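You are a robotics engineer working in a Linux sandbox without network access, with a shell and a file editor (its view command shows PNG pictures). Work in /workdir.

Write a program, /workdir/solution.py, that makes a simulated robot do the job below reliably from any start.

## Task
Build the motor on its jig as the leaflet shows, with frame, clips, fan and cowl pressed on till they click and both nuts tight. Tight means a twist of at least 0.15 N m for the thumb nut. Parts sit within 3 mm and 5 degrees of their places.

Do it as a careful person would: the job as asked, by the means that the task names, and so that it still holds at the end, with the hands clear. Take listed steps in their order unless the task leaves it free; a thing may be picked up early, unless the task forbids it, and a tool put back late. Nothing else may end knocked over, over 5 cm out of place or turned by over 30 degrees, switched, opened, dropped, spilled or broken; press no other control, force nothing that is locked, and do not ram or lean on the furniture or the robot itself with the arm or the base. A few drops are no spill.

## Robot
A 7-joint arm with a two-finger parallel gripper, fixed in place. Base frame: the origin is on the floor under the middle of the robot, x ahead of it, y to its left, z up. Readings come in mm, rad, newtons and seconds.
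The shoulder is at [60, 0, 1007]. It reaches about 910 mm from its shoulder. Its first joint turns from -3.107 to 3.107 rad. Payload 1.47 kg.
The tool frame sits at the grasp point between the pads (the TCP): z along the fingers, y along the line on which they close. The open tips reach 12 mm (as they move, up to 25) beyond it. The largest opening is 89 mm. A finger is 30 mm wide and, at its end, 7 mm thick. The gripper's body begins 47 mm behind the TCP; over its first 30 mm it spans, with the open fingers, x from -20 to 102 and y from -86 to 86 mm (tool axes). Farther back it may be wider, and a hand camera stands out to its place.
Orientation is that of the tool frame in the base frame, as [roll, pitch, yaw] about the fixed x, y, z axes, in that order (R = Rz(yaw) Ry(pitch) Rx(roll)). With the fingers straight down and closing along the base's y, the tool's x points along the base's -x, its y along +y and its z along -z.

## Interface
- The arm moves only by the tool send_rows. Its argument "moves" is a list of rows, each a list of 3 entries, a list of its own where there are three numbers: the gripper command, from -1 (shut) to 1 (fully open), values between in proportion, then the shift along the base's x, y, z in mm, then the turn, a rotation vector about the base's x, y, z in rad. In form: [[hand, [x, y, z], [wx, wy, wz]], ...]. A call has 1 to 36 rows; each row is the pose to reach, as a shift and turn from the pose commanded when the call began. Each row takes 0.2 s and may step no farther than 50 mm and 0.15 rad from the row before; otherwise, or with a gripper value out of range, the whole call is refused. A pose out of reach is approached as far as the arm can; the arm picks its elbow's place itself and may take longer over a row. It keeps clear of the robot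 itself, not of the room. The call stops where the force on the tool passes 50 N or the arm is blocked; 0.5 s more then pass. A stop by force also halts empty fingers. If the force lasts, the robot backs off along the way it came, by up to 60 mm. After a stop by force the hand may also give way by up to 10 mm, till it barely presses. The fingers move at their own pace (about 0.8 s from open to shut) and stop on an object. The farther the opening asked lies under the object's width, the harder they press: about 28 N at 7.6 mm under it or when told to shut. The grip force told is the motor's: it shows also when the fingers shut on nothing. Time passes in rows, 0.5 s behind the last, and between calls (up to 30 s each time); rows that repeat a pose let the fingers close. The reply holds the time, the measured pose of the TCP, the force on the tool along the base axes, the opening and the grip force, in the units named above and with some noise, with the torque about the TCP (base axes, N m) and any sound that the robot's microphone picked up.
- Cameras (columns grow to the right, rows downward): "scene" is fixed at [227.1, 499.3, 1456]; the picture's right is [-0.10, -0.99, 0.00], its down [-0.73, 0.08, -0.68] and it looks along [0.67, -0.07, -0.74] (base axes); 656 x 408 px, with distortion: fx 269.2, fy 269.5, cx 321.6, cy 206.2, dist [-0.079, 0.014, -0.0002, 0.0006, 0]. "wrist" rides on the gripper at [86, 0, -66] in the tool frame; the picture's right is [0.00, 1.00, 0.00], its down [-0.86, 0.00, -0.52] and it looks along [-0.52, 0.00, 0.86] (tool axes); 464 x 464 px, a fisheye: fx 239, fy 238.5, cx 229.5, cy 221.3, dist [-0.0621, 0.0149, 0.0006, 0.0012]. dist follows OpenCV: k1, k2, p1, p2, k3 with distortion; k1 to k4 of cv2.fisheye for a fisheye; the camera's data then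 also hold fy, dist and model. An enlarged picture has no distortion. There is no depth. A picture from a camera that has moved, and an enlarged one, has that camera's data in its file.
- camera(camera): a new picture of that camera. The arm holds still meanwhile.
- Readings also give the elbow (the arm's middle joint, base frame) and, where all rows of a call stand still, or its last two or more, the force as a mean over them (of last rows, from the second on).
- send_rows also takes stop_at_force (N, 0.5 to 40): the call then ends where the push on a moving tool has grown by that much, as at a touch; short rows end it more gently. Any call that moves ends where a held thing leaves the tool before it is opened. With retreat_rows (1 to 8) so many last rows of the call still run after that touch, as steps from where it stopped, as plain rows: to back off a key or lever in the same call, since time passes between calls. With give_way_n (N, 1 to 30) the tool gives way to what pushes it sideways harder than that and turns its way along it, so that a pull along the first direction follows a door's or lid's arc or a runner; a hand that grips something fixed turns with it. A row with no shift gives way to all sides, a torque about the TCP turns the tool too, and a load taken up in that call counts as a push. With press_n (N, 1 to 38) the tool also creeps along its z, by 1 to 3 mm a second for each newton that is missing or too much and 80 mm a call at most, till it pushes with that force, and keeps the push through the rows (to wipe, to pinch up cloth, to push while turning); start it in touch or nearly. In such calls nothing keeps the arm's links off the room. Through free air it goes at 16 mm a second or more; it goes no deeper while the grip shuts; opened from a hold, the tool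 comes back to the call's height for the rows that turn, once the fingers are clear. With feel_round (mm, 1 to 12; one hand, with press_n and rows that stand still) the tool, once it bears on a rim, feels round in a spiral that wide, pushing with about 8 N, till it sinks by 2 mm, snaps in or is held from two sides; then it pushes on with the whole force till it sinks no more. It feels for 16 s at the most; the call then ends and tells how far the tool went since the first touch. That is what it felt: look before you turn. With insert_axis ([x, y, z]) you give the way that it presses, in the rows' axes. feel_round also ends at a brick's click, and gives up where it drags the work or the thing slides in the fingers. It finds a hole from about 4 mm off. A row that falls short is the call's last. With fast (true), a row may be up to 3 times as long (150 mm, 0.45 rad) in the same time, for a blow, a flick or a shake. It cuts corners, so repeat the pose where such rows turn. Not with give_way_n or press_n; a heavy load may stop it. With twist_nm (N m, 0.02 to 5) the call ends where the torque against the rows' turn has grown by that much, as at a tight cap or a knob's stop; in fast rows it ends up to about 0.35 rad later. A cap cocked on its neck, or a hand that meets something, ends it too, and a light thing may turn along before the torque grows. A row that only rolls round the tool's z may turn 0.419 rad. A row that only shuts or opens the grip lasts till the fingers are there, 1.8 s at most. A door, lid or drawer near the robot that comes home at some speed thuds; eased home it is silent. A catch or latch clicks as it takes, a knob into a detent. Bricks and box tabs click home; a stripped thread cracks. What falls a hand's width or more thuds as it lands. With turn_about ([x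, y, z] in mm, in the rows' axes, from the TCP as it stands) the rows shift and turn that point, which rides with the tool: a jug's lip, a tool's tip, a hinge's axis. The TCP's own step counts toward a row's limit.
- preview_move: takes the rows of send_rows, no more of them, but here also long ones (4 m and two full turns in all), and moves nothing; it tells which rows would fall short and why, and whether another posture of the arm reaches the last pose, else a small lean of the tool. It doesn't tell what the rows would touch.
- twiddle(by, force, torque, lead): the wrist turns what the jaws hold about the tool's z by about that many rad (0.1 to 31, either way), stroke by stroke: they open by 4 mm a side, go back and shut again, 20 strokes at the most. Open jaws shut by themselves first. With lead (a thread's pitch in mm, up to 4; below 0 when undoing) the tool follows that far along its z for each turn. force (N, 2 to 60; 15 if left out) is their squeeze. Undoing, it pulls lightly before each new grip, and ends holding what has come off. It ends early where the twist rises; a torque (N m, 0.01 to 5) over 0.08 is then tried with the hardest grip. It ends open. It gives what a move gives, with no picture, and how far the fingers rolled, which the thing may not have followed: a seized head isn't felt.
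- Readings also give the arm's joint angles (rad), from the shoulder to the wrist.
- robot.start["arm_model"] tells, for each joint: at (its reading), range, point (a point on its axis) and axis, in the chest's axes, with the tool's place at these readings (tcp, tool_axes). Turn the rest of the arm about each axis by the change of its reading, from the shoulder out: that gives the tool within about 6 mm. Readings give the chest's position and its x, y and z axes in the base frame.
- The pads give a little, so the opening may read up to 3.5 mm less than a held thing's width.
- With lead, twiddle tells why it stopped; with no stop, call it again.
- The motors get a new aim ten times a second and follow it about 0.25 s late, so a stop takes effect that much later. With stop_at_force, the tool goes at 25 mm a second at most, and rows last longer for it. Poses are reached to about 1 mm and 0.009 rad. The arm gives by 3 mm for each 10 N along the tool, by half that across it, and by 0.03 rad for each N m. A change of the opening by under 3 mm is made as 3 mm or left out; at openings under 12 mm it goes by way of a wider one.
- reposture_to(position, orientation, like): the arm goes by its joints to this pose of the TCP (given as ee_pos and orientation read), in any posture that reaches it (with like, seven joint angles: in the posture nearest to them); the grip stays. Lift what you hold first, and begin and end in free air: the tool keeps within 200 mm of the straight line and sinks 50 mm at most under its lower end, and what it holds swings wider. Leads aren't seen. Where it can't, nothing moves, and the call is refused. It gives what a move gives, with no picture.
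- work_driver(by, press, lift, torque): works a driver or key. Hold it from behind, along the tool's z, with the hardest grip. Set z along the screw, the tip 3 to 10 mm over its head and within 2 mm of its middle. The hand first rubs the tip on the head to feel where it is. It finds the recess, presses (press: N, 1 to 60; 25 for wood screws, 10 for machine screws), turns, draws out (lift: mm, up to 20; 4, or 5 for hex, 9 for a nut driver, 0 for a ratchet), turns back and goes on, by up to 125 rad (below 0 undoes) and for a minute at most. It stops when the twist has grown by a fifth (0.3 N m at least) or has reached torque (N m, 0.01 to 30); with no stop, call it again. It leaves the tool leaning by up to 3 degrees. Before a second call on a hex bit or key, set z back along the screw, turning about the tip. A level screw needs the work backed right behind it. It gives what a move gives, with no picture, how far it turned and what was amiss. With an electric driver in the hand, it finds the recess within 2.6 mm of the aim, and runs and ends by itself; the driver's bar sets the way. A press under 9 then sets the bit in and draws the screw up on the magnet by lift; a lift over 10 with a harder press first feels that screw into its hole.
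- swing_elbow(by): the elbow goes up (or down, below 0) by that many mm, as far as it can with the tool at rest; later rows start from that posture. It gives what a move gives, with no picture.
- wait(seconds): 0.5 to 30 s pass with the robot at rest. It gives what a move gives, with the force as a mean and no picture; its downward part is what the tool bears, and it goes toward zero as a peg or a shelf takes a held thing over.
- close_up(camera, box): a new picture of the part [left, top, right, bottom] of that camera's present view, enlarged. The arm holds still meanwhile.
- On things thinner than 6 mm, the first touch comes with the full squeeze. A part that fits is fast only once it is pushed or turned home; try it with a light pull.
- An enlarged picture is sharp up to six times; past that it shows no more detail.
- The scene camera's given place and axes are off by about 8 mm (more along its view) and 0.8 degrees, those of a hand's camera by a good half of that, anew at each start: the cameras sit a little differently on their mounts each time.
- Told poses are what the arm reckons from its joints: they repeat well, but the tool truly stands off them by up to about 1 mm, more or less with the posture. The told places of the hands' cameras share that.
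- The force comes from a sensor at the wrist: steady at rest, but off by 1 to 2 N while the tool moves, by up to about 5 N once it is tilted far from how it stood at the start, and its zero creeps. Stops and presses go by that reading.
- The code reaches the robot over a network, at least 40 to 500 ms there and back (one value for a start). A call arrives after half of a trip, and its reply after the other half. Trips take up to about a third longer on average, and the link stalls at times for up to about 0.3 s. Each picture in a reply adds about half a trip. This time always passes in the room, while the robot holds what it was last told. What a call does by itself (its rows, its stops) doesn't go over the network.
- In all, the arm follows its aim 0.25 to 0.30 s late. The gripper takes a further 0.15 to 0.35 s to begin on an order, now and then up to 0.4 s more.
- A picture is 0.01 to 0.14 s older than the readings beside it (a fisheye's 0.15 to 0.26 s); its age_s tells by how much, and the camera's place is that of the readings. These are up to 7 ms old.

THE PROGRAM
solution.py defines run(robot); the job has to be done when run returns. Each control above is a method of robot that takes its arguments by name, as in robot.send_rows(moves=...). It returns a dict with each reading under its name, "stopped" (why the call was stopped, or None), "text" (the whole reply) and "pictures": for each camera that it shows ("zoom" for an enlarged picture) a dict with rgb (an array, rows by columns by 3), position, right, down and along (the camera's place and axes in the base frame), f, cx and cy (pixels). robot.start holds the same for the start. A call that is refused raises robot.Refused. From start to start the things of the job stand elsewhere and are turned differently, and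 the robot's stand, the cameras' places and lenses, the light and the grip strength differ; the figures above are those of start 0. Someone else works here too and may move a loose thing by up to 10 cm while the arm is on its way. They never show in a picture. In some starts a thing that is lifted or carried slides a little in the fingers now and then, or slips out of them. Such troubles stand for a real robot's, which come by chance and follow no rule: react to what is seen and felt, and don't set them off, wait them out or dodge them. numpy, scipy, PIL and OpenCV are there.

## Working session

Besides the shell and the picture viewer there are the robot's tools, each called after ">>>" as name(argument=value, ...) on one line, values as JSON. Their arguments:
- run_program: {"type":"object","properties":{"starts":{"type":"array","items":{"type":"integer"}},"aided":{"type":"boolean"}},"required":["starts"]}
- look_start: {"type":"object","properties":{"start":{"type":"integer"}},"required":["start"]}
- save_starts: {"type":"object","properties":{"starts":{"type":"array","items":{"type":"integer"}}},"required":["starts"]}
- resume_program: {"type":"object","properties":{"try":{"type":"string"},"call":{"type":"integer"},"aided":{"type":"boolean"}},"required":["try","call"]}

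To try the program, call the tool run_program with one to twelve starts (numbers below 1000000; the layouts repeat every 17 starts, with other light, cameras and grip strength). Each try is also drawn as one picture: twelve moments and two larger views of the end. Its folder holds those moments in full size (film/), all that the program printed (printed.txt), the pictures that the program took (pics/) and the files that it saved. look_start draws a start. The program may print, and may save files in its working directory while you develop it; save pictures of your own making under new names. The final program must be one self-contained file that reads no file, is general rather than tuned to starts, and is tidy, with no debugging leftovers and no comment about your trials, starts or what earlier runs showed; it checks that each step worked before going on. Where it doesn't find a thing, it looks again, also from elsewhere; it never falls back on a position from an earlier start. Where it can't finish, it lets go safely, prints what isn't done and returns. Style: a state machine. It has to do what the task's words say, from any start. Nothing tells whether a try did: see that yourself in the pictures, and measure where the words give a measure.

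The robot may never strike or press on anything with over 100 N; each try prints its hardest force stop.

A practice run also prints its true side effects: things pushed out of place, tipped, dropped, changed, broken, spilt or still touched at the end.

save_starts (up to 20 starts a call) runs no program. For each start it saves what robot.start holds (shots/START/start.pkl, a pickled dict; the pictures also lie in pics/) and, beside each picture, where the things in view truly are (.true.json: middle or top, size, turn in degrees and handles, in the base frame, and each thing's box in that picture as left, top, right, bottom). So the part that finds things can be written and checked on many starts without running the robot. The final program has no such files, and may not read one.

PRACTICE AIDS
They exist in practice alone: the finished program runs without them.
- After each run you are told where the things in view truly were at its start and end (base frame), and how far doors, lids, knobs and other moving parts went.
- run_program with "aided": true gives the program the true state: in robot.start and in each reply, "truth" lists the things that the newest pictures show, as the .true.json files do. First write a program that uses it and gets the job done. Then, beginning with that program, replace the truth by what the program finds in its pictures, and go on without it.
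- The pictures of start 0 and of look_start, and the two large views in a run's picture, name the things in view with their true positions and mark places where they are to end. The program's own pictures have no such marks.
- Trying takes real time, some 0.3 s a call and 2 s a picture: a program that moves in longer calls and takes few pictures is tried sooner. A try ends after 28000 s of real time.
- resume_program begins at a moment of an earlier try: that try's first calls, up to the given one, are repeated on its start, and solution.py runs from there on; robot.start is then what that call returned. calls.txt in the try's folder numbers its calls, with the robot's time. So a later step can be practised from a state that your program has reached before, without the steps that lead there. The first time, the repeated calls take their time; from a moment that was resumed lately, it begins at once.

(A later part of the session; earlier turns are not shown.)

```bash
cd /workdir; sed -n 1545,2023p solution.py
```

```text
                or any(holder.holds(thing.cloud, -2.0).mean() > 0.3
                       or thing.holds(carry(holder.pose, holder.shape.spots(-np.inf, -1)), -1.5).sum() > 2
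                       for holder in self.holders))

    # --------------------------------------------------------------------------------- taking a part

    def reachable(self, tool):
        return self.hand.spare_reach(tool) > SPARE_REACH

    def stored(self, part):
        return not part.stray and abs(part.bottom - self.bench - STORED.get(part.shape, -99)) < 2

    def plan_grasp(self, part):
        """The best way to take a part: for the motor if that can be done, or else to set it down in a better way."""
        stored, points = self.stored(part), self.obstacles(part)
        points = points[np.linalg.norm((points - part.middle)[:, :2], axis=1) < 260]
        points = points[~part.holds(points, 1.0)]

        def best_of(grasps, floor, best):
            above = points[points[:, 2] > floor + 1]
            for grasp in sorted(grasps, key=lambda grasp: grasp.cost):
                if grasp.cost < best.cost and self.reachable(grasp.tool):
                    room = clearance(grasp.tool, grasp.span + grasp.play, above)
                    if room < 1:
                        grasp.play /= 2
                        room = min(clearance(grasp.tool, grasp.span + grasp.play, above), 1)
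                    if room < -2:
                        continue
                    misses = sum(alike(grasp.tool, miss) for miss in self.misses)
                    grasp.cost += (strain(grasp.tool) + 2 * max(8 - room, 0) + 25 * max(-room, 0)
                                   + 40 * (1 - part.score) + 25 * misses ** 2)
                    best = min(best, grasp, key=lambda grasp: grasp.cost)
            return best

        best, floors = Grasp(np.inf, None, None, 0), (part.bottom - 9 * stored, max(part.bottom - 9, self.bench))
        for floor in floors:
            if best.hold is None:
                best = best_of(fitting_grasps(self.step, part, floor, self.jig.pose, self.reachable), floor, best)
        for rise in () if stored and best.hold is not None else (0, 5, 10, 15):
            if best.cost > 60 + 4 * rise:
                best = best_of(turning_grasps(part, floors[0] + rise), floors[0], best)
        return best

    def choose(self):
        """Picks the handiest of the loose parts that the step calls for, but first one that lies on the motor."""
        parts = [thing for thing in self.loose if thing.shape is self.step.shape]
        in_the_way = [thing for thing in parts if thing.bottom > self.jig.pose[2, 3] - 8]
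        plans = [(self.plan_grasp(thing), thing) for thing in in_the_way or parts]
        if not plans or self.setbacks > MOST_SETBACKS:
            raise Trouble(f"no {self.step.shape.name} is to be had")
        self.grasp, self.part = min(plans, key=lambda plan: plan[0].cost)
        self.last_seen = self.part.middle
        self.push = self.way_out() if self.grasp.cost > CRAMPED and not self.stored(self.part) else None
        if self.push:
            return self.nudge
        if self.grasp.hold is None:
            raise Trouble(f"the fingers cannot get at the {self.step.shape.name}")
        self.part.pose = self.grasp.pose
        return self.approach

    def way_out(self):
        """The tool's first pose and the way for the push or drag that gives the part the most room, if there is one."""
        part, cloud, points = self.part, self.part.cloud, thinned(self.obstacles(self.part, margin=0), 3)
        points = points[np.linalg.norm((points - part.middle)[:, :2], axis=1) < 260]
        beside, rolls = cKDTree(points[:, :2]), abs(part.pose[2, 2]) < 0.5 and not part.shape.period

        def overreach(point):
            return max(np.linalg.norm((point - self.hand.shoulder)[:2]) - 740, 0)

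        def merit(yaw):
            way = heading(yaw)
            x, y, _ = carry(inverse(self.jig.pose), part.middle + 50 * way)
            jammed = max(part.holds(points - length * way, -0.5).sum() for length in range(5, 51, 5))
            return (min(beside.query((cloud + 50 * way)[:, :2])[0].min(), 40) - max(abs(x) - 380, -120 - y, 0)
                    - 15 * rolls * (1 - abs(part.pose[:3, 2] @ way)) - 0.5 * jammed
                    - 1.5 * (overreach(part.middle + 50 * way) - overreach(part.middle)))

        def free(tool):
            return self.reachable(tool) and clearance(tool, 0, points) > 1

        yaws = sorted((yaw for yaw in np.arange(0, 360, 15) * DEG if merit(yaw) > -15), key=merit, reverse=True)
        for starts, yaw in [*product((pushes, drags), yaws[:5]), *product((pushes, drags), yaws[5:])]:
            for start in starts(part, yaw, self.bench):
                if strain(start) < 10 and not any(alike(start, miss) for miss in self.misses):
                    tools = list(takewhile(free, (shift(*length * heading(yaw)) @ start for length in (0, 20, 40, 60))))
                    if len(tools) > (1 if starts is drags else 2):
                        return start, (tools[-1] - start)[:3, 3]
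        return None

    def nudge(self):
        """Gets the part out of a corner with the shut fingers."""
        hand, (start, way) = self.hand, self.push
        back, over = shift(z=self.bench - self.part.cloud[:, 2].max() - 20), shift(z=10) @ start
        self.misses.append(start)
        self.travel(over @ back, width=0, rest=2)
        hand.move(over, start, stride=4, stop_at_force=4)
        if hand.position[2] < start[2, 3] + 6:
            hand.move(shift(z=-1) @ hand.aim, shift(*way[:2], -1) @ hand.aim, stride=3, stop_at_force=14)
        free = shift(*-way[:2] / 12, 5) @ hand.aim
        hand.move(free, free @ back, stride=10)
        self.loose.remove(self.part)
        self.setbacks += 1
        return self.search

    @property
    def hover(self):
        """The tool's pose on the part, drawn back until the finger tips are clear of it."""
        hold = self.grasp.hold
        return hold @ shift(z=carry(inverse(hold), self.step.shape.cloud)[:, 2].min() - tip_reach(self.grasp.span) - 14)

    def approach(self):
        """Hovers over the part and measures it from there, or from farther back if it does not show well."""
        hand, part = self.hand, self.part
        enough = 0.4 if part.stray else max(0.7 - 0.04 * self.setbacks, 0.55)
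        turn = 6 * DEG * min(1 + self.setbacks, 3)
        self.travel(hand.drawn_in(part.pose @ self.hover), width=self.grasp.span + self.grasp.play, rest=4)
        for _ in range(2):
            seen, hovering = locate(hand.look(part.bounds, 8), part, 6, turn=turn), hand.aim
            if seen.score < enough:
                hand.move(hovering @ shift(z=-70), rest=4)
                seen = locate(hand.look(part.bounds, 8), part, 6, turn=turn)
                if seen.score < enough:
                    raise Trouble(f"the {part.shape.name} is not where it was")
                hand.move(hovering, stride=25, rest=3)
            moved, part.pose = gap(seen.pose, part.pose), seen.pose if part.stray else upright(seen.pose)
            hand.settle(part.pose @ self.hover, 0.8)
            if moved < 3:
                break
        return self.pick

    def pick(self):
        """Goes down on the part, grips it and lifts it."""
        hand, part, grasp = self.hand, self.part, self.grasp
        grasp.pose = part.pose
        self.misses.append(grasp.tool)
        hand.move(shift(*(grasp.tool[:3, 3] - hand.position)) @ hand.aim, stride=5, rest=2, stop_at_force=6)
        if np.linalg.norm(hand.position - grasp.tool[:3, 3]) > 2.5:
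            raise Trouble(f"the fingers met something on their way to the {part.shape.name}")
        hand.grip(0)
        if abs(hand.width - grasp.span) > (1.5 + 0.1 * self.setbacks if grasp.rest is None else 4):
            raise Trouble(f"the fingers did not close on the {part.shape.name}")
        self.held = shift(y=-(inverse(hand.pose) @ grasp.tool)[1, 3]) @ inverse(hand.pose) @ part.pose
        self.loose.remove(part)
        self.fumbles = 0
        kept = hand.move(shift(z=45 if part.shape is ARMATURE else 15) @ hand.aim, stride=8)
        if self.holding and hand.position[2] < grasp.tool[2, 3] + 5:
            self.let_go()
            raise Trouble(f"what the fingers took for the {part.shape.name} does not come loose")
        if grasp.rest is None:
            self.misses.pop()
        if not kept:
            raise Trouble(f"the {part.shape.name} did not come up with the fingers")
        return self.bring if grasp.rest is None else self.set_down

    def free_place(self):
        """A pose on the bench for the held part in its new rest, where the hand has room now and to take it again.

        The armature can only be stood up in its stand.
        """
        hand, shape, grasp, points = self.hand, self.step.shape, self.grasp, thinned(self.obstacles(), 6)
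        lying = shift(*-carry(grasp.rest, shape.centre)[:2], -carry(grasp.rest, shape.cloud)[:, 2].min()) @ grasp.rest
        stands, steep = tilt_of(grasp.rest) < PI / 4, tilt_of(grasp.rest @ grasp.hold) < 135 * DEG
        spots = carry(self.jig.pose, WORK_AREA)
        if shape is ARMATURE and stands:
            spots = np.array([carry(thing.pose, (0, 0, STORED[shape]))
                              for thing in self.holders if thing.shape is HOLDERS[shape]])
        room = cKDTree(points[:, :2]).query(spots[:, :2])[0] - shape.radius
        costs = (np.maximum(70 - room, 0) + 0.1 * abs(np.linalg.norm(spots - hand.shoulder, axis=1) - 600)
                 + 0.05 * np.linalg.norm(spots - hand.position, axis=1))
        if len(spots) > 1:
            near_edge = np.maximum(2 * shape.size - 140 - WORK_AREA[:, 1], 0)
            costs += 30 * np.maximum(10 - room, 0) + (not stands) * near_edge
        best = np.inf, None
        for cost, spot in sorted(zip(costs, spots), key=lambda entry: entry[0]):
            for turn in [turn * DEG for turn in range(-135, 136, 15) if abs(turn) >= 60 or not steep]:
                place = pose(spot, bearing_of(spot) + turn) @ lying
                tool = shift(z=grasp.drop) @ place @ grasp.hold
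                over_work_area = abs(carry(inverse(self.jig.pose) @ tool, (0, 0, -200))[0]) < 430
                if cost > best[0] or not self.reachable(tool) or not (over_work_area or shape is ARMATURE):
                    continue
                towards_top = np.arctan2(place[1, 2], place[0, 2]) if abs(place[2, 2]) < 0.7 else yaw_of(tool)
                again = tool_pose(spot + [0, 0, shape.size + 10], towards_top, -20 * DEG * (not stands))
                now, later = (clearance(each, grasp.span + 12, points) for each in (tool, again))
                total = (cost + max(35 - now, 0) + 5 * abs(turn - wrist_turn(hand.pose)) + strain(again)
                         + 2 * max(12 - later, 0) + 60 * (not self.reachable(again)))
                if now > 5 and total < best[0]:
                    best = total, place
        if best[1] is None:
            raise Trouble(f"there is no room to set the {shape.name} down")
        return best[1]

    def set_down(self):
        """Turns the part to its new rest and sets it down, to take it anew."""
        hand, shape, grasp = self.hand, self.step.shape, self.grasp
        self.goal = self.free_place()
        depth = 42 if shape is ARMATURE else 0
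        over = shift(z=grasp.drop + depth + 12) @ self.goal @ inverse(self.held)
        self.ferry(tool_pose(over[:3, 3], yaw_of(over)), over)
        self.measure_held()
        start = shift(z=grasp.drop + depth + 6) @ self.goal @ inverse(self.held)
        hand.move(start, stride=10, rest=3)
        hand.settle(start, 0.8)
        end = shift(z=grasp.drop - 1.5 - self.above_goal) @ hand.aim
        hand.move(end, stride=2 + depth / 20, rest=1, stop_at_force=4)
        if self.holding and self.above_goal > grasp.drop + 10:
            hand.move(rest=2, press_n=10, feel_round=5, insert_axis=[0, 0, -1])
        if not self.holding or self.above_goal > grasp.drop + 10:
            raise Trouble(f"the {shape.name} could not be set down")
        self.let_go()
        self.setbacks += 1
        self.last_seen = np.r_[carry(self.goal, shape.centre)[:2], self.bench]
        if tilt_of(self.goal) > PI / 4:
            return self.choose if self.examine(self.last_seen) else self.search
        self.loose.append(Thing(shape, self.goal))
        return self.choose

    def let_go(self):
        """Opens the fingers and draws them back from the part."""
        hand, self.held = self.hand, None
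        hand.grip(self.grasp.span + 10)
        hand.move(hand.aim @ inverse(self.grasp.hold) @ self.hover, stride=8)

    # -------------------------------------------------------------------------------- fitting a part

    @property
    def held_thing(self):
        return Thing(self.step.shape, self.hand.pose @ self.held, stray=self.grasp.rest is not None)

    @property
    def above_goal(self):
        return self.held_thing.pose[2, 3] - self.goal[2, 3]

    @property
    def turned(self):
        """Whether the opening shows that a magnet has turned over the edge of a pad."""
        return self.step.shape is MAGNET and self.hand.width < self.step.span - 0.35

    @property
    def snapped(self):
        """Whether the part is one that clicks home and was heard to."""
        return self.step.clicks and any("snap" in sound or "click" in sound for sound in self.hand.sounds)

    def measure_held(self, slide=4.0, swing=6 * DEG):
        """Measures how the part sits in the fingers, where it may have slid and swung by so much."""
        view = self.hand.look(self.held_thing.bounds, 3 + slide)
        pivot = view.tool @ shift(z=tip_reach(self.grasp.span) - 5)
        thing = self.held_thing.moved(view.tool @ self.held)
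        slack = np.array([0.7, 0.4, 0.4, 0.007, 0.015, 0.02 if thing.shape.period or thing.stray else 1e-5])
        seen = fit([view], thing, slack, pivot=pivot)
        if seen.score < 0.75:
            slid = fit([view], seek(view, thing, (5, 0.8, slide, 0, swing, 0), pivot=pivot), 2 * slack, pivot=pivot)
            seen = slid if slid.score > seen.score + 0.18 else seen
        if seen.score < (0.3 if thing.stray else 0.45):
            raise Trouble(f"the {thing.shape.name} does not show in the fingers")
        self.held = inverse(view.tool) @ seen.pose

    def base_of(self, guide):
        """The jig's frame as a thing that sits on it tells."""
        if guide is self.jig:
            return guide.pose
        base = guide.pose @ inverse(STEPS[self.built.index(guide)].seat)
        return base if guide.shape.period else pose(base[:3, 3], yaw_of(self.jig.pose))

    def bring(self):
        """Carries the part to the jig, to where the camera sees both the part and its seat, and measures them."""
        hand, step = self.hand, self.step
        guide = next(thing for thing in self.motor if thing.shape is step.guide)
        seat = self.base_of(guide) @ step.seat
        rise = max(step.entry + 14, self.top + 8 - seat[2, 3])
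        aside = -45 * heading(yaw_of(seat @ inverse(self.held)))
        self.ferry(shift(*aside[:2], rise) @ seat @ inverse(self.held))
        self.measure_held()
        view = hand.look(guide.bounds, 4)
        screens = [thing for thing in self.motor if thing is not guide] + [self.held_thing]
        seen = locate(view, guide, 1.5, screens, turn=1.5 * DEG)
        if seen.score > 0.4:
            guide.pose = pose((view.reading - view.tool + seen.pose)[:3, 3], yaw_of(seen.pose))
        self.goal = self.base_of(guide) @ step.seat
        return self.insert

    def insert(self):
        """Lowers the part into its seat, feeling round for it if need be. After failures it aims a little differently.

        A part that lands on both studs or has turned in the fingers would jam if it were pressed, so it is lifted off.
        """
        hand, step = self.hand, self.step
        aside = 0.9 * (self.fumbles > 1) * heading(2.4 * self.setbacks)
        turn = 2.5 * DEG * (step.shape is MAGNET) * (0, 1, -1)[self.fumbles % 3]
        start = shift(*aside[:2], step.entry + 4) @ self.goal @ pose(yaw=turn) @ inverse(self.held)
        hand.sounds.clear()
        self.presses = 0
        if not hand.move(shift(z=hand.aim[2, 3] - start[2, 3]) @ start, start, stride=25, rest=3):
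            raise Trouble(f"the {step.shape.name} did not get over its seat")
        hand.settle(start)
        hand.move(shift(z=step.short - 1.5 - self.above_goal) @ hand.aim, stride=4, rest=1, stop_at_force=5)
        would_jam = self.turned or step.shape in (BRUSH_PLATE, FAN_SHIELD) and self.above_goal > 15
        if self.holding and not self.snapped and self.above_goal > step.near and not would_jam:
            hand.move(rest=2, press_n=10, feel_round=3, insert_axis=[0, 0, -1])
        if self.holding and not self.snapped and step.clicks:
            hand.move(shift(z=-8 - self.above_goal) @ hand.aim, stride=1, rest=2, stop_at_force=15)
        amiss = self.above_goal > step.near or gap(self.held_thing.pose, self.goal) > step.leeway
        if self.holding and not self.snapped and amiss and self.draw_up():
            raise Trouble(f"the {step.shape.name} does not go in")
        return self.release

    def draw_up(self):
        """Eases off and lifts the part from what it has met. False if it sticks there."""
        hand = self.hand
        hand.move(shift(z=0.3 * max(hand.force[2], 0) + 1) @ hand.aim, rest=1)
        rise = max(self.step.entry + 4 - self.above_goal, 2)
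        return hand.move(shift(z=rise) @ hand.aim, stride=2, rest=3, stop_at_force=5) or not self.holding

    def release(self):
        """Lets go and draws the fingers up."""
        hand, step = self.hand, self.step
        self.held = None
        hand.grip(self.grasp.span + 8)
        hand.move(shift(z=max(step.entry - step.short, step.shape.height - step.tips) + 12) @ hand.aim, stride=10)
        return self.press if step.clicks and not self.snapped else self.check

    def press(self):
        """Pushes the part home with the finger tips."""
        hand, step = self.hand, self.step
        self.presses += 1
        top = step.shape.height if step.shape is ARMATURE else step.shape.face.top
        x, y, z = carry(self.goal, (*step.grip, top))
        touch = tool_pose((x, y, z + tip_reach(step.pusher)), yaw_of(self.jig.pose) + step.side)
        clear = shift(z=max(step.entry, self.top - z, step.shape.height - top) + 10) @ touch
        hand.move(shift(z=max(hand.aim[2, 3] - clear[2, 3], 0)) @ clear, clear, width=step.pusher, rest=3)
        hand.move(shift(z=-2) @ touch, stride=4, stop_at_force=4)
        for force in (24, 36) if step.clicks else (10,):
            if not self.snapped:
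                hand.move(rest=10, press_n=force)
        hand.move(shift(z=clear[2, 3] - hand.aim[2, 3]) @ hand.aim, stride=10)
        return self.check

    def inspect(self, thing, yaw):
        """A thing on the jig as two close-ups show it, one aslant from yaw and one from straight above."""
        hand, top = self.hand, max(self.top, thing.pose[2, 3] + thing.shape.height)
        views = []
        for aside in (80, 0):
            eye = np.r_[thing.middle[:2], max(top + 105, thing.middle[2] + 130)] + aside * heading(yaw)
            tool = hand.eye_at(eye, yaw)
            hand.move(shift(z=max(tool[2, 3] - hand.aim[2, 3], 0)) @ hand.aim)
            hand.move(tool, width=WIDEST, rest=4)
            views.append(hand.look(thing.bounds, 8))
        turns = thing.shape.period > 0
        near = seek(views[1], thing, (2.4, 2.4, 0, 0, 0, 3 * DEG * turns), self.motor)
        near = seek(views[0], near, (0, 0, 8, 0, 0, 0), self.motor)
        fits = [fit(views, start, (2, 2, 3, 0.02, 0.02, 0.05 * turns + 1e-5), self.motor) for start in (thing, near)]
        return max(fits, key=lambda seen: seen.score)

    def check(self):
        """Sees whether the part sits where it belongs, from another side if need be."""
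        step, name = self.step, self.step.shape.name
        for side in (0, 90, 45):
            seen = self.inspect(Thing(step.shape, self.goal), yaw_of(self.jig.pose) + side * DEG)
            if seen.score > 0.5:
                break
        self.part, self.last_seen = seen, seen.middle
        if self.snapped:
            self.part = seen if seen.score > 0.5 else Thing(step.shape, self.goal)
            return self.count_in
        if seen.score < 0.35:
            self.examine(self.goal[:3, 3])
            raise Trouble(f"the {name} does not show in its seat")
        if step.shape is NUT:
            return self.fasten
        if seen.pose[2, 3] - self.goal[2, 3] < 2.5 and not step.clicks:
            return self.count_in
        if self.presses < 2:
            return self.press
        self.loose.append(seen.moved(upright(seen.pose)))
        raise Trouble(f"the {name} does not go home")

    def fasten(self):
        """Grips the nut upright and runs it down its stud, stroke by stroke, until it is tight."""
        hand, step, nut = self.hand, self.step, self.part
        for _ in range(8):
            grip = tool_pose(nut.pose[:3, 3] + [0, 0, 6.5 + tip_reach(step.span)], yaw_of(self.jig.pose))
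            hand.move(shift(z=max(hand.aim[2, 3] - grip[2, 3], 0)) @ grip, width=step.span + 12, rest=2)
            hand.move(grip, stride=15, rest=2)
            hand.settle(grip)
            reply = hand.read(hand.robot.twiddle(by=16, force=20, torque=NUT_TORQUE, lead=0.9))
            hand.aim = hand.pose.copy()
            hand.grip(step.span + 12)
            view = hand.look(nut.bounds, 8)
            seen = fit([view], seek(view, nut, (0.8, 0.8, 4, 0, 0, 0), step=0.4), (0.3, 0.3, 3, 0.01, 0.01, 1e-5))
            if seen.score < 0.5:
                raise Trouble("the nut does not show on its stud")
            nut.pose = upright(seen.pose)
            if "torque asked" in reply["text"] and nut.pose[2, 3] < self.goal[2, 3] + 1.8:
                hand.move(shift(z=30) @ hand.aim, stride=10)
                return self.count_in
        raise Trouble("the nut does not get tight")

    def count_in(self):
        """Notes the part as fitted and goes on to the next step."""
        place = pose((*self.part.pose[:2, 3], self.goal[2, 3]), yaw_of(self.part.pose))
        self.built.append(Thing(self.part.shape, place))
        self.part, self.misses, self.setbacks = None, [], 0
        return self.choose if len(self.built) < len(STEPS) else self.withdraw

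    # ---------------------------------------------------------------------------- setbacks and ending

    @property
    def holding(self):
        return self.held is not None and self.hand.width > self.grasp.span - 6

    def advance(self, state):
        """Runs one state and returns the next."""
        try:
            return state()
        except (Trouble, ValueError, self.hand.robot.Refused) as trouble:
            self.setbacks, self.fumbles, self.trouble = self.setbacks + 1, self.fumbles + 1, str(trouble)
            self.hand.aim = self.hand.pose.copy()
            if state == self.withdraw or self.setbacks > MOST_SETBACKS + 2:
                return None if state == self.withdraw else self.withdraw
            if self.holding and (state == self.recover or self.fumbles > 3 or self.setbacks > MOST_SETBACKS):
                return self.put_down
            if self.setbacks > MOST_SETBACKS:
                return self.withdraw
            return self.recover if self.first_sights else self.find_jig

    def recover(self):
        """Goes on with the part if the fingers still have it, or else looks for it."""
        hand = self.hand
        if self.held is not None:
            hand.grip(0)
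            if hand.width > 4 and not hand.reply["stopped"]:
                slid, self.grasp.span = abs(hand.width - self.grasp.span) > 3, hand.width
                if slid and self.step.shape is not ARMATURE:
                    return self.put_down
                if hand.tangled:
                    self.unwind()
                self.measure_held(0.35 * self.step.shape.height + 2, 14 * DEG)
                if self.turned and self.grasp.rest is None:
                    self.grasp.rest = pose()
                return self.bring if self.grasp.rest is None else self.set_down
            self.last_seen, self.held = hand.position.copy(), None
        hand.grip(hand.width + 8)
        self.loose = [thing for thing in self.loose if thing is not self.part]
        return self.search if self.step.shape in self.lacking(self.loose) else self.choose

    def put_down(self):
        """Lowers what the fingers hold onto the nearest free spot, however it hangs in them, and lets go."""
        hand, size, points = self.hand, self.step.shape.size, thinned(self.obstacles(), 6)
        low = shift(z=self.bench + 1 - underside(hand.aim, hand.width)) @ hand.aim
        spots = np.vstack([hand.position, carry(self.jig.pose, WORK_AREA)])[:, :2]
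        room = cKDTree(points[:, :2]).query(spots)[0]
        costs = 0.05 * np.linalg.norm(spots - spots[0], axis=1) + np.maximum(size + 15 - room, 0)
        places = (pose((*spot, low[2, 3]), bearing_of(spot) - bearing_of(spots[0])) @ pose(lean=turn_of(low))
                  for spot in spots[np.argsort(costs)])
        free = (tool for tool in places if self.reachable(tool) and clearance(tool, hand.width + 10, points) > 3)
        place = next(free, low)
        if gap(place, low) > 1:
            self.ferry(shift(z=2 * size + 10) @ place, doubt=size)
        hand.move(place, stride=4, rest=1, stop_at_force=3)
        self.let_go()
        self.last_seen = hand.position.copy()
        return self.search if self.setbacks <= MOST_SETBACKS else self.withdraw

    def withdraw(self):
        """Opens the fingers, lifts the hand clear and says what is left undone."""
        hand = self.hand
        undone = [step.shape.name for step in STEPS[len(self.built):]]
        print(f"Not done: {', '.join(undone)} ({self.trouble})." if undone else "The motor is built.")
        hand.grip(hand.width + 8)
        hand.move(shift(z=120) @ hand.aim if self.jig is None else
                  hand.drawn_in(shift(z=max(self.bench + 320 - hand.aim[2, 3], 0)) @ hand.aim), stride=25, rest=2)


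def run(robot):
    job = Job(robot)
    state = job.find_jig
    while state:
        state = job.advance(state)
```

```bash
cd /workdir; python3 - <<'E'
from PIL import Image, ImageDraw
import glob
ims=[]
for s in range(101,111):
    im=Image.open(f'runs/036_start{s}/film.png').convert('RGB')
    w,h=im.size
    c=im.crop((760,600,1160,800)).resize((640,320),Image.LANCZOS)
    ImageDraw.Draw(c).text((4,304),str(s),fill=(255,255,255))
    ims.append(c)
m=Image.new('RGB',(1280,1600))
for i,c in enumerate(ims): m.paste(c,((i%2)*640,(i//2)*320))
m.save('dev/ends036.png')
E
```

```text
(no output)
```

View /workdir/dev/ends036.png

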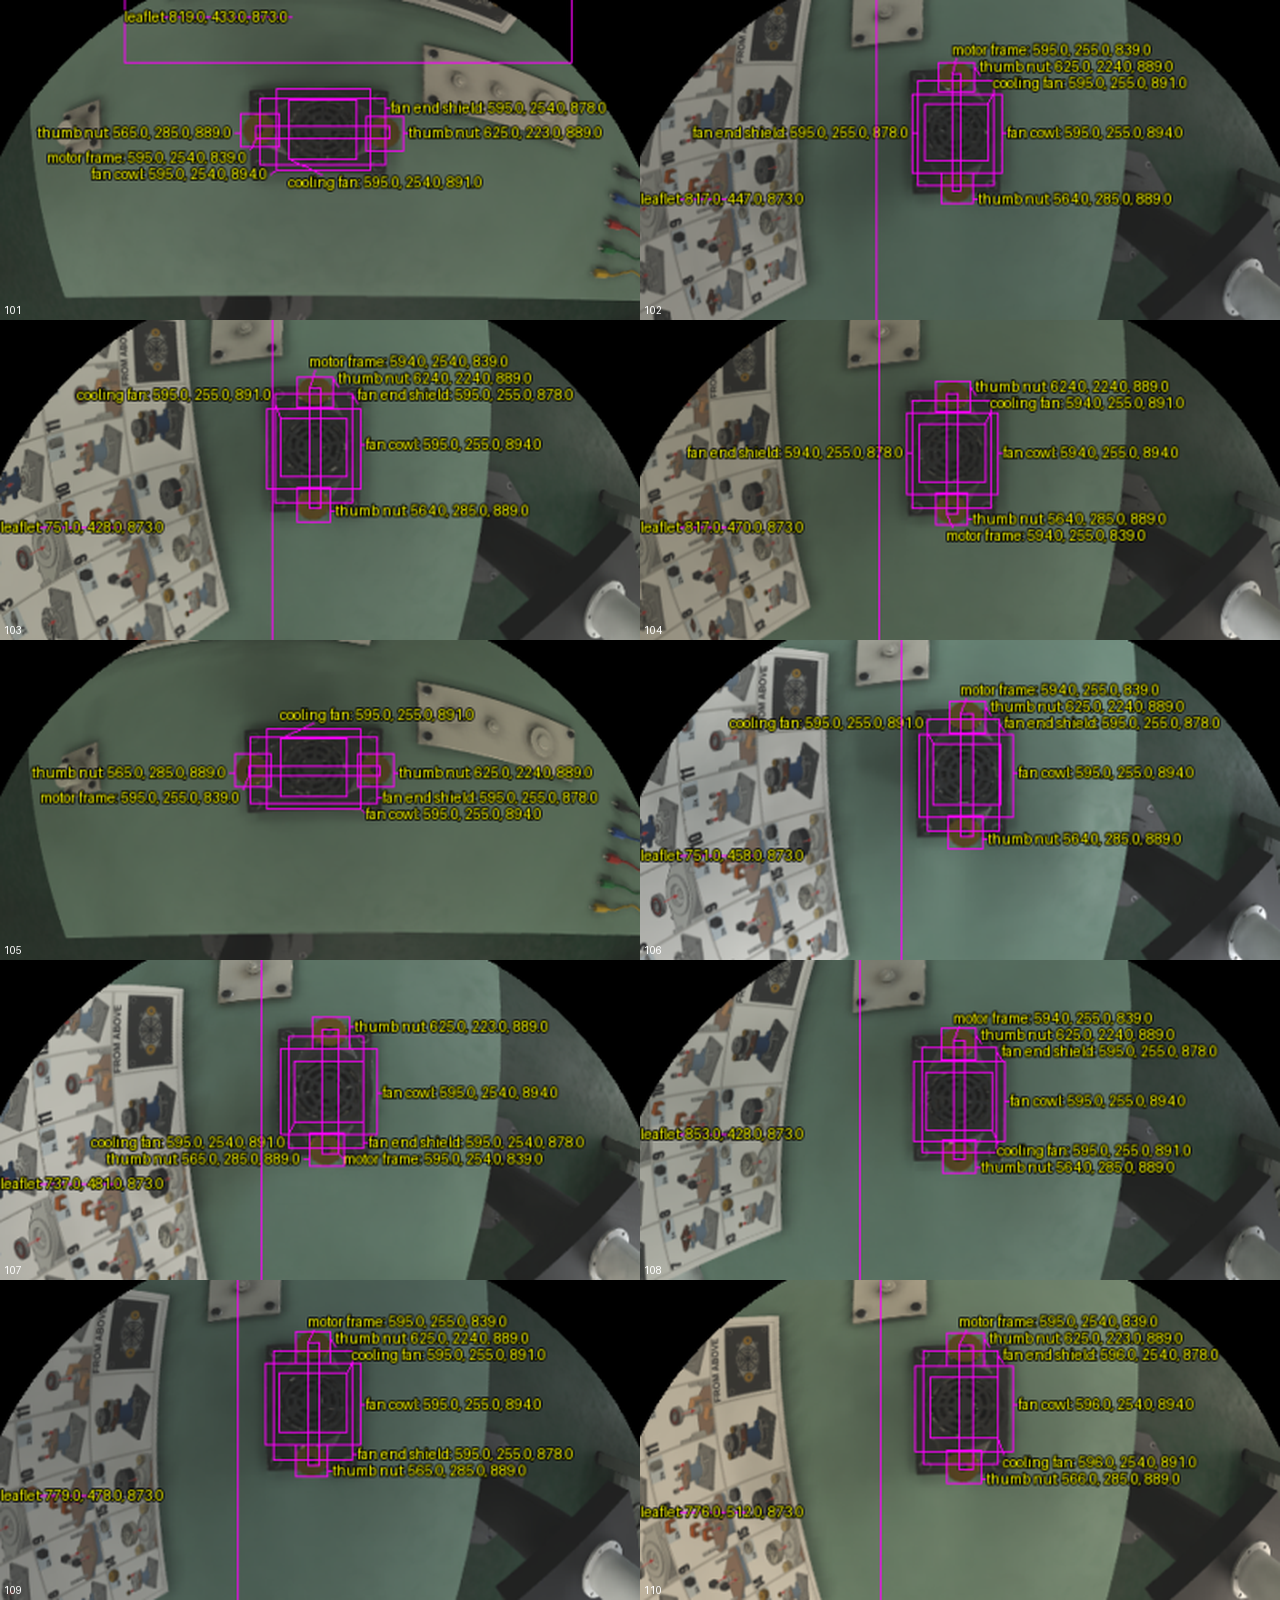

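```bash
cd /workdir; python3 - <<'E'
import re,glob,json
for s in range(101,111):
    L=[l.split() for l in open(f'runs/036_start{s}/calls.txt')]
    code={'send_rows':'s','close_up':'C','twiddle':'T','reposture_to':'R','camera':'W'}
    print(s,''.join(code[l[3]] for l in L))
E
cat dev/t_dev.py; cat dev/cfg.json; cat dev/build.sh
```

```text
101 sRsWsCsCsCsCsCsCsCsssCsCsCsCsCsCsCsCsCsCsCsCsCssssCCssssssCssCsCsssssCCssssssCssCsCssssCCsssssssssssCssCssCsssssssCCsssssssCssCsCssssCCssssssCssCsCssssCCsssssssssCssCsCssssCCsssssssCssCsCsssssCCssssssCssCsCsssssssCCsssssssCssCsRsCsssssssCCssssssssCssCsCssssssCCssssssssssssCssCsCssssCCssssssssCssCsCsssssCCssssssssCssCsCsssssCCsssssssCssCssCssssssCCssssssCssCsRsCssssssssssCsCsCsCssssCCsssssssCssCsssTsCssTsCssTsCssCssssssCCssssssCssCssTsCssTsCsssTsCssCssssCCssssssssssCssCsCsssssCCssssssssssssCssCssCssCss
102 sRsWsCsCsCsCsCsCsCsssCsCsCsCsCsCsCsCsCsCsCsCsCssssCCssssssssCssCsCsssssCCsssssssCssCsCsssssCCsssssssssssCssCssCssssssssCCssssssssssCssCsCsssssssCsssssCsssssCCsssssCssCsssssRsCssssssssCCsssssssssCssCsCssssCCssssssCssCsRsCssssCCssssssCssCsCssssCCssssssCssCsCsssssCCssssssCssCsCsssssssCCsssssssCssCsCssssssCCsssssssssssCssCsCssssssssCCssssssssCssCsCssssssCCsssssssssCssCsCssssCCssssssCssCsCsssssCCssssssssCssCsCsssssCCssssssCssCssTsCsssTsCssTsCssCsssssCCssssssCssCssTsCssTsCssTsCssCssssCCssssssssCssCsCssssCCsssssssssssCssCss
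103 sRsWsCsCsCsCsCsCsCsssCsCsCsCsCsCsCsCsCsCsCsCsCssssssCCsssssssCssCsCsssssCCsssssssCssCsCsssssCCssssssssssssssCssCssCsssssssCCssssssCssCsRsCssssssCCssssssCssCsCssssCCsssssssCssCsCssssCCssssssCssCsCssssCCsssssssCssCsRsCsssssCCssssssCssCsCsssssCCsssssssCssCsCsssssssCCsssssssssssCssCsCssssCCsssssssCssCsCsssssCCssssssCssCsCsssssCCssssssCssCssCssssssssCCsssssssssCssCsCssssCCsssssssssCssCssTsCssTsCsssTsCssCssssssCCssssssssCssCssssTsCsssTsCsssssTsCssCsssssCCsssssssssssCssCsCssssCCssssssssssssCssCss
104 sRsWsCsCsCsCsCsCsCsssCsCsCsCsCsCsCsCsCsCsCsCsCssssssCCssssssssCssCsCsssssCCssssssssCssCsCssssCCssssssssssssCssCssCsssssssCCssssssssCssCssCsssssssCCssssssCssCsCssssCCssssssCssCsCsssssCCsssssCsCCssssssCssCsCssssCCssssssCssCsCssssCCssssssCssCsCsCssCsCsCsCssssCCssssssssssssssCssCsCssssssCCsssssssssssCssCsCssssCCssssssCssCsCsssssCCsssssssCssCsCssssCCssssssssCssCsCsssssCCsssssssCssCsCsssssCCssssssCssCssTsCsssTsCsssTsCssCssssCCssssssCssCssTsCssTsCssTsCssCsssssCCsssssssssssCssCsCsssssCCssssssssssssCssCss
105 sRsWsCsCsCsCsCsCsCsssCsCsCsCsCsCsCsCsCsCsCsCsCsssssCCssssssCssCsCssssCCssssssCssCsCsssssCCssssssssssssssCssCssCsssssCCssssssssCssCsCsssssssCCssssssCssCsCssssCCssssssCssCsCsssssCCsssssssssCssCsCsssssCCssssssCssCsCssssssCCssssssssCssCsCssssssCCssssssssssssssCssCsCssssCsssssRsCsssssCCsssssssssssCssCsCssssCCsssssssCssCsCsssssCCsssssssCssCsCssssCCssssssssCssCsCssssCCsssssssCssCsCsssssCCsssssssCssCsssTsCsssssTsCssTsCssCsssssCCssssssCssCssssTsCssTsCssTsCssCssssCCssssssssssssssCssCsCsssssCCsssssssssssssCssCssCssCss
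106 sRsWsCsCsCsCsCsCsCsssCsCsCsCsCsCsCsCsCsCsCsCsCssssssCCsssssssssCssCsCsssssCCsssssssssCssCsCsssssCCsssssssssssssCssCssCsssssssCCssssssCssCssCsssssssCCssssssCssCsCssssCCsssssssCssCsCssssCCsssssssCssCsRsCssssCCssssssCssCsCssssCCssssssCssCsCsssssCCsssssssssssCssCsCssssCCsssssssCssCsRsCsssssCCsssssssCssCsCssssssCCssssssssCssCsCsssssCCsssssssCssCssCsssssCCssssssssCssCsCsssssCCsssssssCssCssTsCsssTsCsssTsCssCsssssCCsssssssCssCssssTsCsssTsCssTsCssCssssCCssssssssssssCssCsCssssCCssssssssssssssCssCss
107 sRsWsCsCsCsCsCsCsCsssCsCsCsCsCsCsCsCsCsCsCsCsCsssssCCssssssCssCsCsssssCCssssssCssCssCssssssCCsssssssssssCssCsCsssssCCssssssCssCsCsssssCCsssssssCssCsCsssssCCssssssCssCsCsssssCCsssssssCssCsCssssCCssssssCssCsCssssssCCssssssCssCsCssssssCCsssssssssssCssCsCssssssCCsssssssssssCssCsCssssssCCssssssCssCsCssssssCCsssssssCssCsCsssssCCssssssCssCssCssssssCCsssssssCssCsCssssCCssssssCssCssTsCssssTsCsssTsCssCssssssCCssssssCssCssTsCssTsCssTsCssCssssCCsssssssssssCssCsCssssCCssssssssssssCssCss
108 sRsWsCsCsCsCsCsCsCsssCsCsCsCsCsCsCsCsCsCsCsCsCssssssCCsssssssCssCsCssssCCssssssCssCsCsssssssCsCsCsCsssssCCsssssssssssCssCssCssCsCsssssssCCssssssCssCsRsCssssssCCsssssssCssCsCssssCCssssssCssCsCssssCCssssssCssCsCsssssCCssssssCssCsCssssssCCssssssCssCsRsCsCssCsCsCsCssssCCsssssssssssCssCsCssssssCCsssssssssssssCssCsCssssssCCssssssssCssCsCssssssCCssssssssCssCsCssssCCssssssCssCsCsssssCCsssssssCssCsCsssssCCssssssCssCsssTsCssTsCssssTsCssCsssssCCssssssCssCsssssTsCssTsCssTsCssCssssCCssssssssssssssCssCsCssssCCsssssssssssCssCss
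109 sRsWsCsCsCsCsCsCsCsssCsCsCsCsCsCsCsCsCsCsCsCsCssssCCssssssCssCsCssssCCssssssCssCsCsssssCCsssssssssssCssCsCssssssCCsssssssCssCsCssssssCsssssRsCssssCCssssssCssCsCssssCCssssssCssCsCssssCCsssssCsCCssssssCssCsCssssssCCsssssssssCssCsCssssssCCsssssssCssCsCssssCCsssssssssssCssCsCssssssCCsssssssCssCsCssssCCssssssCssCsRsCssssssCCssssssCssCsCsssssCCsssssssCssCsCsCssCsCsCsCsssssCCsssssssCssCsCsssssCCsssssssssCssCssTsCsssTsCssTsCssCsssssCCssssssCssCssTsCssTsCssTsCssCssssCCssssssssssssCssCsCsssssCCssssssssssssCssCss
110 sRsWsCsCsCsCsCsCsCsssCsCsCsCsCsCsCsCsCsCsCsCsCsssssCCssssssCssCsCsssssCCsssssssCssCsCssssCCsssssssssssCssCssCsssssssCCsssssssCssCsCssssssCCssssssCssCsCssssCCssssssCssCssCssCsCsssssCCssssssCssCsCsssssssCCssssssCssCsRsCssssCCssssssCssCsCssssssCCssssssssssssCssCsCssssCCsssssssssssCssCsCssssCCssssssCssCsCsssssCCssssssCssCsCssssCCsssssssCssCsCsssssCCsssssCsCCsssssssCssCsCssssCCssssssCssCssTsCssTsCssTsCssCsssssCCsssssssCssCssssTsCssTsCsssTsCssCssssCCsssssssssssCssCsCssssCCssssssssssssssCssCss


# ===== dev harness =====
import pickle, time, json, os, traceback, io
np.set_printoptions(precision=2,suppress=True,linewidth=170)
_SH={k:v for k,v in list(globals().items()) if isinstance(v,Shape)}
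_SH.update({'H:'+k:HOLDERS[v] for k,v in list(_SH.items()) if v in HOLDERS})
class _P(pickle.Pickler):
    def persistent_id(s,o):
        if isinstance(o,Shape): return [k for k,v in _SH.items() if v is o][0]
        if isinstance(o,_Proxy) or isinstance(o,Plan): return 'ROBOT'
    def reducer_override(s,o):
        if type(o).__name__ in ('Thing','Hand','Palette','Job','View','Grasp','DropJob') and not isinstance(o,type):
            return (dict,([('__cls',type(o).__name__.replace('Drop','')),('d',o.__dict__)],))
        return NotImplemented
def _dump(o,f):
    with open(f,'wb') as h: _P(h).dump(o)
def _load(f,robot):
    class U(pickle.Unpickler):
        def persistent_load(s,k): return robot if k=='ROBOT' else _SH[k]
    memo={}
    def fix(o):
        if isinstance(o,dict) and '__cls' in o:
            if id(o) not in memo:
                c=globals()[o['__cls']]; n=c.__new__(c); memo[id(o)]=n
                n.__dict__.update({k:fix(v) for k,v in o['d'].items()})
            return memo[id(o)]
        if isinstance(o,list): return [fix(x) for x in o]
        if isinstance(o,tuple): return tuple(fix(x) for x in o)
        return o
    root=U(open(f,'rb')).load()
    return fix(root)
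_LOG=None
_last=['']
def log(*a):
    if a and str(a[0]).startswith(('!! TEST','==')): _last[0]=a[0]
    print(*a,file=_LOG,flush=True)
class _Proxy:
    def __init__(s,r): s.r=r; s.n=0; s.start=r.start; s.Refused=r.Refused; s.job=None
    def __getattr__(s,name):
        f=getattr(s.r,name)
        def g(**kw):
            s.n+=1
            rep=f(**kw)
            if 'ee_pos' in rep and name not in('camera','close_up'):
                k={a:b for a,b in kw.items() if a not in('moves','like','orientation','position')}
                p=np.array(rep['ee_pos'])
                if s.job and s.job.jig and s.job.palette: p=carry(inverse(s.job.jig.pose),p)
                known=('time_s','ee_pos','orientation','wrist_force','moment','opening','grasp_force','joint angles','elbow','chest','joints allow','mean force')
                extra=[l for l in rep['text'].splitlines() if not l.startswith(known)]
                extra=[l[:17] if l.startswith('stopped in row') and 'as much as was asked' in l else l for l in extra]
                k={a[:4]:b for a,b in k.items()}
                log(f"   #{s.n} {name if name!='send_rows' else len(kw['moves'])} {k or ''} t{rep['time_s']:.0f} p{p.round(1)} F{np.array(rep['wrist_force'])} w{rep['opening']}",*extra)
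            return rep
        return g
_fit=fit; _R=None; _quiet=[False]; _cnt=[0]; _scores=[]
def fit(views,thing,slack,screens=(),pivot=None,reach=1.2):
    r=_fit(views,thing,slack,screens,pivot,reach)
    _scores.append(round(r.score,2))
    if not _quiet[0]:
      job=_R.job
      for v in views:
        _cnt[0]+=1
        im=cv2.resize(v.picture['rgb'][...,::-1],None,fx=1.5,fy=1.5,interpolation=cv2.INTER_CUBIC)
        im=(np.clip(im/np.percentile(im,99.5),0,1)**0.75*255).astype(np.uint8).copy()
        e=v.edges_of(r,screens)
        for p in (v.project(carry(r.pose,e[:,:3])) if len(e) else []): cv2.circle(im,(int((p[0]+.5)*1.5),int((p[1]+.5)*1.5)),1,(0,0,255),-1)
        nm=f"ov/{_R.n:04d}_{_cnt[0]%10}_{r.shape.name.replace(' ','')[:8]}.jpg"; cv2.imwrite(nm,im)
      L=inverse(job.jig.pose)@r.pose
      log(f"   fit {nm[3:-4]} s{r.score:.2f} n{len(e)} J{L[:3,3]} yaw{yaw_of(L)/DEG:.1f} up{L[:2,2]/DEG}")
    return r
_identify=identify
def identify(views,shape,spot,doubt,screens):
    q=_quiet[0]; _quiet[0]=True; t=time.time(); n=len(_scores); r=_identify(views,shape,spot,doubt,screens); _quiet[0]=False
    log(f"   identify at {carry(inverse(_R.job.jig.pose),spot)} {time.time()-t:.0f}s",sorted(_scores[n:])[::-1][:8],f'S{r.score:.2f} tilt {tilt_of(r.pose)/DEG:.0f} bottom {r.bottom-_R.job.bench:.1f}')
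    fit(views,r,[1e-4]*6,screens); _quiet[0]=q
    return r
_seen=Hand.seen
def _seen2(self,picture):
    v=_seen(self,picture)
    if self.robot.job.palette: pickle.dump(dict(picture=picture,tool=v.tool,width=v.width,reading=v.reading,mount=self.mount,bias=self.bias),open(f'views/{self.robot.n:04d}.pkl','wb'))
    return v
Hand.seen=_seen2
class DropJob(Job):
    k=None; armed=False
    @property
    def step(self): return STEPS[self.k or 0]
    @property
    def accounted_for(self): return sum(t.shape is self.step.shape for t in self.loose)>=sum(s.shape is self.step.shape for s in STEPS)
    def choose(self):
        if self.k is None:
            if not self.todo: return None
            self.k=self.todo.pop(0); self.armed=True; self.setbacks=0; self.n0=_R.n
            self.rng=np.random.default_rng(int(abs(self.jig.pose[0,3])*1e4)+self.k+len(self.todo))
        if not self.armed:
            others=[t for t in self.loose[:-1] if t.shape is self.step.shape]
            for t in others: t.score=-9
        try: return Job.choose(self)
        finally:
            for t in self.loose: t.score=max(t.score,0.8)
    def bring(self):
        hand=self.hand
        if self.armed:
            self.armed=False; r=self.rng
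            to=self.jig.pose[:3,3]-hand.position; to[2]=0
            T=shift(*to/np.linalg.norm(to)*r.uniform(10,50))@hand.aim
            T=T@pose(lean=(r.uniform(-.35,.35),r.choice([.45,-.45]) if hand.spare_reach(T)>100 else .3,0))
            self.ferry(shift(z=30)@T); hand.grip(hand.width+25); hand.move(shift(z=60)@hand.aim); hand.move(width=0,rest=4)
            raise Trouble('test drop')
        self.measure_held()
        print(f'OK {self.step.shape.name} calls {self.n0}-{_R.n} setbacks {self.setbacks}')
        self.ferry(shift(z=50)@self.grasp.tool); hand.move(self.grasp.tool,stride=4,rest=1,stop_at_force=5); self.let_go()
        self.loose.append(self.part); self.k=None
        return self.choose
    def withdraw(self):
        print(f'FAILED {self.step.shape.name} calls {self.n0}-{_R.n}: {self.trouble}'); self.hand.grip(self.hand.width+8); self.held=None; self.k=None
        return self.choose
    def survey(self):
        if self.first_sights: self.trouble='not found'; return self.withdraw
        return Job.survey(self)
_run=Hand.run; _plan={}; _arm=[None]
def _run2(self,poses,**limits):
    if _arm[0] is None: return _run(self,poses,**limits)
    k=min(_arm[0],len(poses)-1) if _arm[0]>=0 else max(len(poses)+_arm[0],0); _arm[0]=None
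    if k>31: _run(self,poses[:k-20]); poses=poses[k-20:]; k=20
    rows=self.rows(poses[:k+4]); c=float(np.clip(2*(self.width+9)/WIDEST-1,-1,1))
    for r in rows[max(k-1,0):]: r[0]=c
    log(f'!! TEST DROP at row {k} of {len(poses)}'); print(f'test drop step {len(self.robot.job.built)} {self.robot.job.step.shape.name} call {self.robot.n} row {k}/{len(poses)}')
    self.read(self.robot.send_rows(moves=rows)); self.aim=self.pose.copy()
    return False
Hand.run=_run2
def run(robot):
    global _LOG,_R,CRAMPED
    _LOG=open('log.txt','w')
    for d in('ov','views','st'): os.makedirs(d,exist_ok=True)
    cfg=json.load(open('/workdir/dev/cfg.json'))
    _R=R=_Proxy(robot)
    if robot.start['time_s']>1:
        job,name,R.n=_load(cfg['state'],R); state=getattr(job,cfg.get('goto') or name)
        print('replay off by',job.hand.position-robot.start['ee_pos']); job.hand.read(robot.start); job.hand.aim=job.hand.pose.copy()
        if os.path.exists('/workdir/dev/hook.py'): exec(open('/workdir/dev/hook.py').read())
    else:
        job=Job(R); state=job.find_jig
    if cfg.get('drops'): job.__class__=DropJob; job.todo=list(cfg['drops'])
    rng=np.random.default_rng(int(job.hand.lens['rgb'].sum())+cfg.get('seed',0))
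    if cfg.get('slips'): _plan.update({int(k):int(max(rng.uniform(0.4,4.5)-1.2,0)/0.2) for k in rng.choice(cfg.get('among') or range(19),cfg['slips'],replace=False)})
    if cfg.get('late'): _plan.update({int(k):-int(rng.integers(4,10)) for k in rng.choice(cfg.get('late_among') or range(19),cfg['late'],replace=False)})
    nudges=set(rng.choice([3,4,7,8,9,10,11,12,14,15,16,17,18],cfg.get('nudges',0),replace=False).tolist()); cramped=CRAMPED
    nudges|=set(cfg.get('nudge_at',[]))
    if cfg.get('drag'): globals()['pushes']=lambda *a:[]
    R.job=job; t0=time.time(); last=None
    while state:
        name=state.__name__
        if name in('choose','check','set_down'): _dump((job,name,R.n),f'st/{R.n:04d}_{len(job.built)}_{name}.pkl')
        if len(job.built)>=cfg.get('until',99) and name=='choose': break
        log(f"== {len(job.built)} {job.step.shape.name if len(job.built)<len(STEPS) else ''} {name} call {R.n} real {time.time()-t0:.0f}")
        _quiet[0]=name in('find_jig','calibrate','survey','search')
        if name=='bring' and len(job.built) in _plan: _arm[0]=_plan.pop(len(job.built))
        CRAMPED=cramped
        if name=='choose' and len(job.built) in nudges and (job.setbacks or len(job.built) not in _plan): nudges.remove(len(job.built)); CRAMPED=-1
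        if name=='pick' and len(job.built) in cfg.get('skew',[]): cfg['skew'].remove(len(job.built)); job.part.pose=job.part.pose@shift(x=rng.choice([-1.6,1.6])); log('   TEST skew')
        sb=job.setbacks; job.trouble_before=job.trouble; job.trouble=''
        held=None if job.held is None else job.held.copy()
        try: state=job.advance(state) if hasattr(job,'advance') else state()
        except Exception as e:
            log(traceback.format_exc()[-900:]); print('EXC',name,repr(e)); break
        if not job.trouble: job.trouble=job.trouble_before
        else:
            log('!! SETBACK',name,job.trouble); (name=='bring' and 'TEST' in _last[0]) or print(f'  s{len(job.built)} {name} #{R.n}: {job.trouble[4:44]}')
        if name=='bring' and state==job.insert and len(job.built) in cfg.get('off',[]):
            cfg['off'].remove(len(job.built)); d=rng.uniform(0.8,1.6)*heading(rng.uniform(0,7)); job.goal=shift(*d)@job.goal; log('   TEST aim off',d)
        if name=='calibrate': log('cal',_scores[-8:])
        if name=='touch_jig': log('jig',job.jig.pose[:3,3],yaw_of(job.jig.pose)/DEG,'mount',job.hand.mount[:3,3],turn_of(job.hand.mount)/DEG)
        if name in('survey',): log(' | '.join(f"{t.shape.name[:7]} {t.score:.2f} {t.middle[:2].round()}" for t in job.loose))
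        if name=='count_in' and sb: print(f'  step {len(job.built)-1} done after {sb} setbacks')
        if name=='choose' and state==job.nudge: print('  nudge',R.n); log(f"   nudge cost {job.grasp.cost:.0f}",carry(inverse(job.jig.pose),job.push[0][:3,3]),job.push[1]@job.jig.pose[:3,:3],180-tilt_of(job.push[0])/DEG)
        if name=='choose' and state==job.approach:
            log('   joints',np.array(job.hand.reply['joint angles']))
            g=job.grasp; T=g.tool; log(f"   grasp at {T[:3,3]} wrist {wrist_turn(T)/DEG:.0f} tilt {180-tilt_of(T)/DEG:.0f} room {clearance(T,g.span+g.play,job.obstacles(job.part)):.0f} cost {g.cost:.0f} span {g.span:.1f}"+('' if g.rest is None else f" TURN to {tilt_of(g.rest)/DEG:.0f} slant {180-tilt_of(g.rest@g.hold)/DEG:.0f} drop {g.drop:.1f}"))
        if name=='bring' and held is not None and job.held is not None:
            c=(*job.step.grip,job.step.tips+3); log('   slip',carry(job.held,c)-carry(held,c),turn_of(job.held@inverse(held))/DEG)
    print('built',len(job.built),'real',round(time.time()-t0))
{"until":99,"slips":4,"late":1,"seed":9}
#!/bin/bash
cd /workdir
cat src/[a-z]_*.py > dev/main.py
if [ -n "$1" ]; then cat dev/main.py dev/$1 > solution.py; else cp dev/main.py solution.py; fi
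python3 -m py_compile solution.py
```

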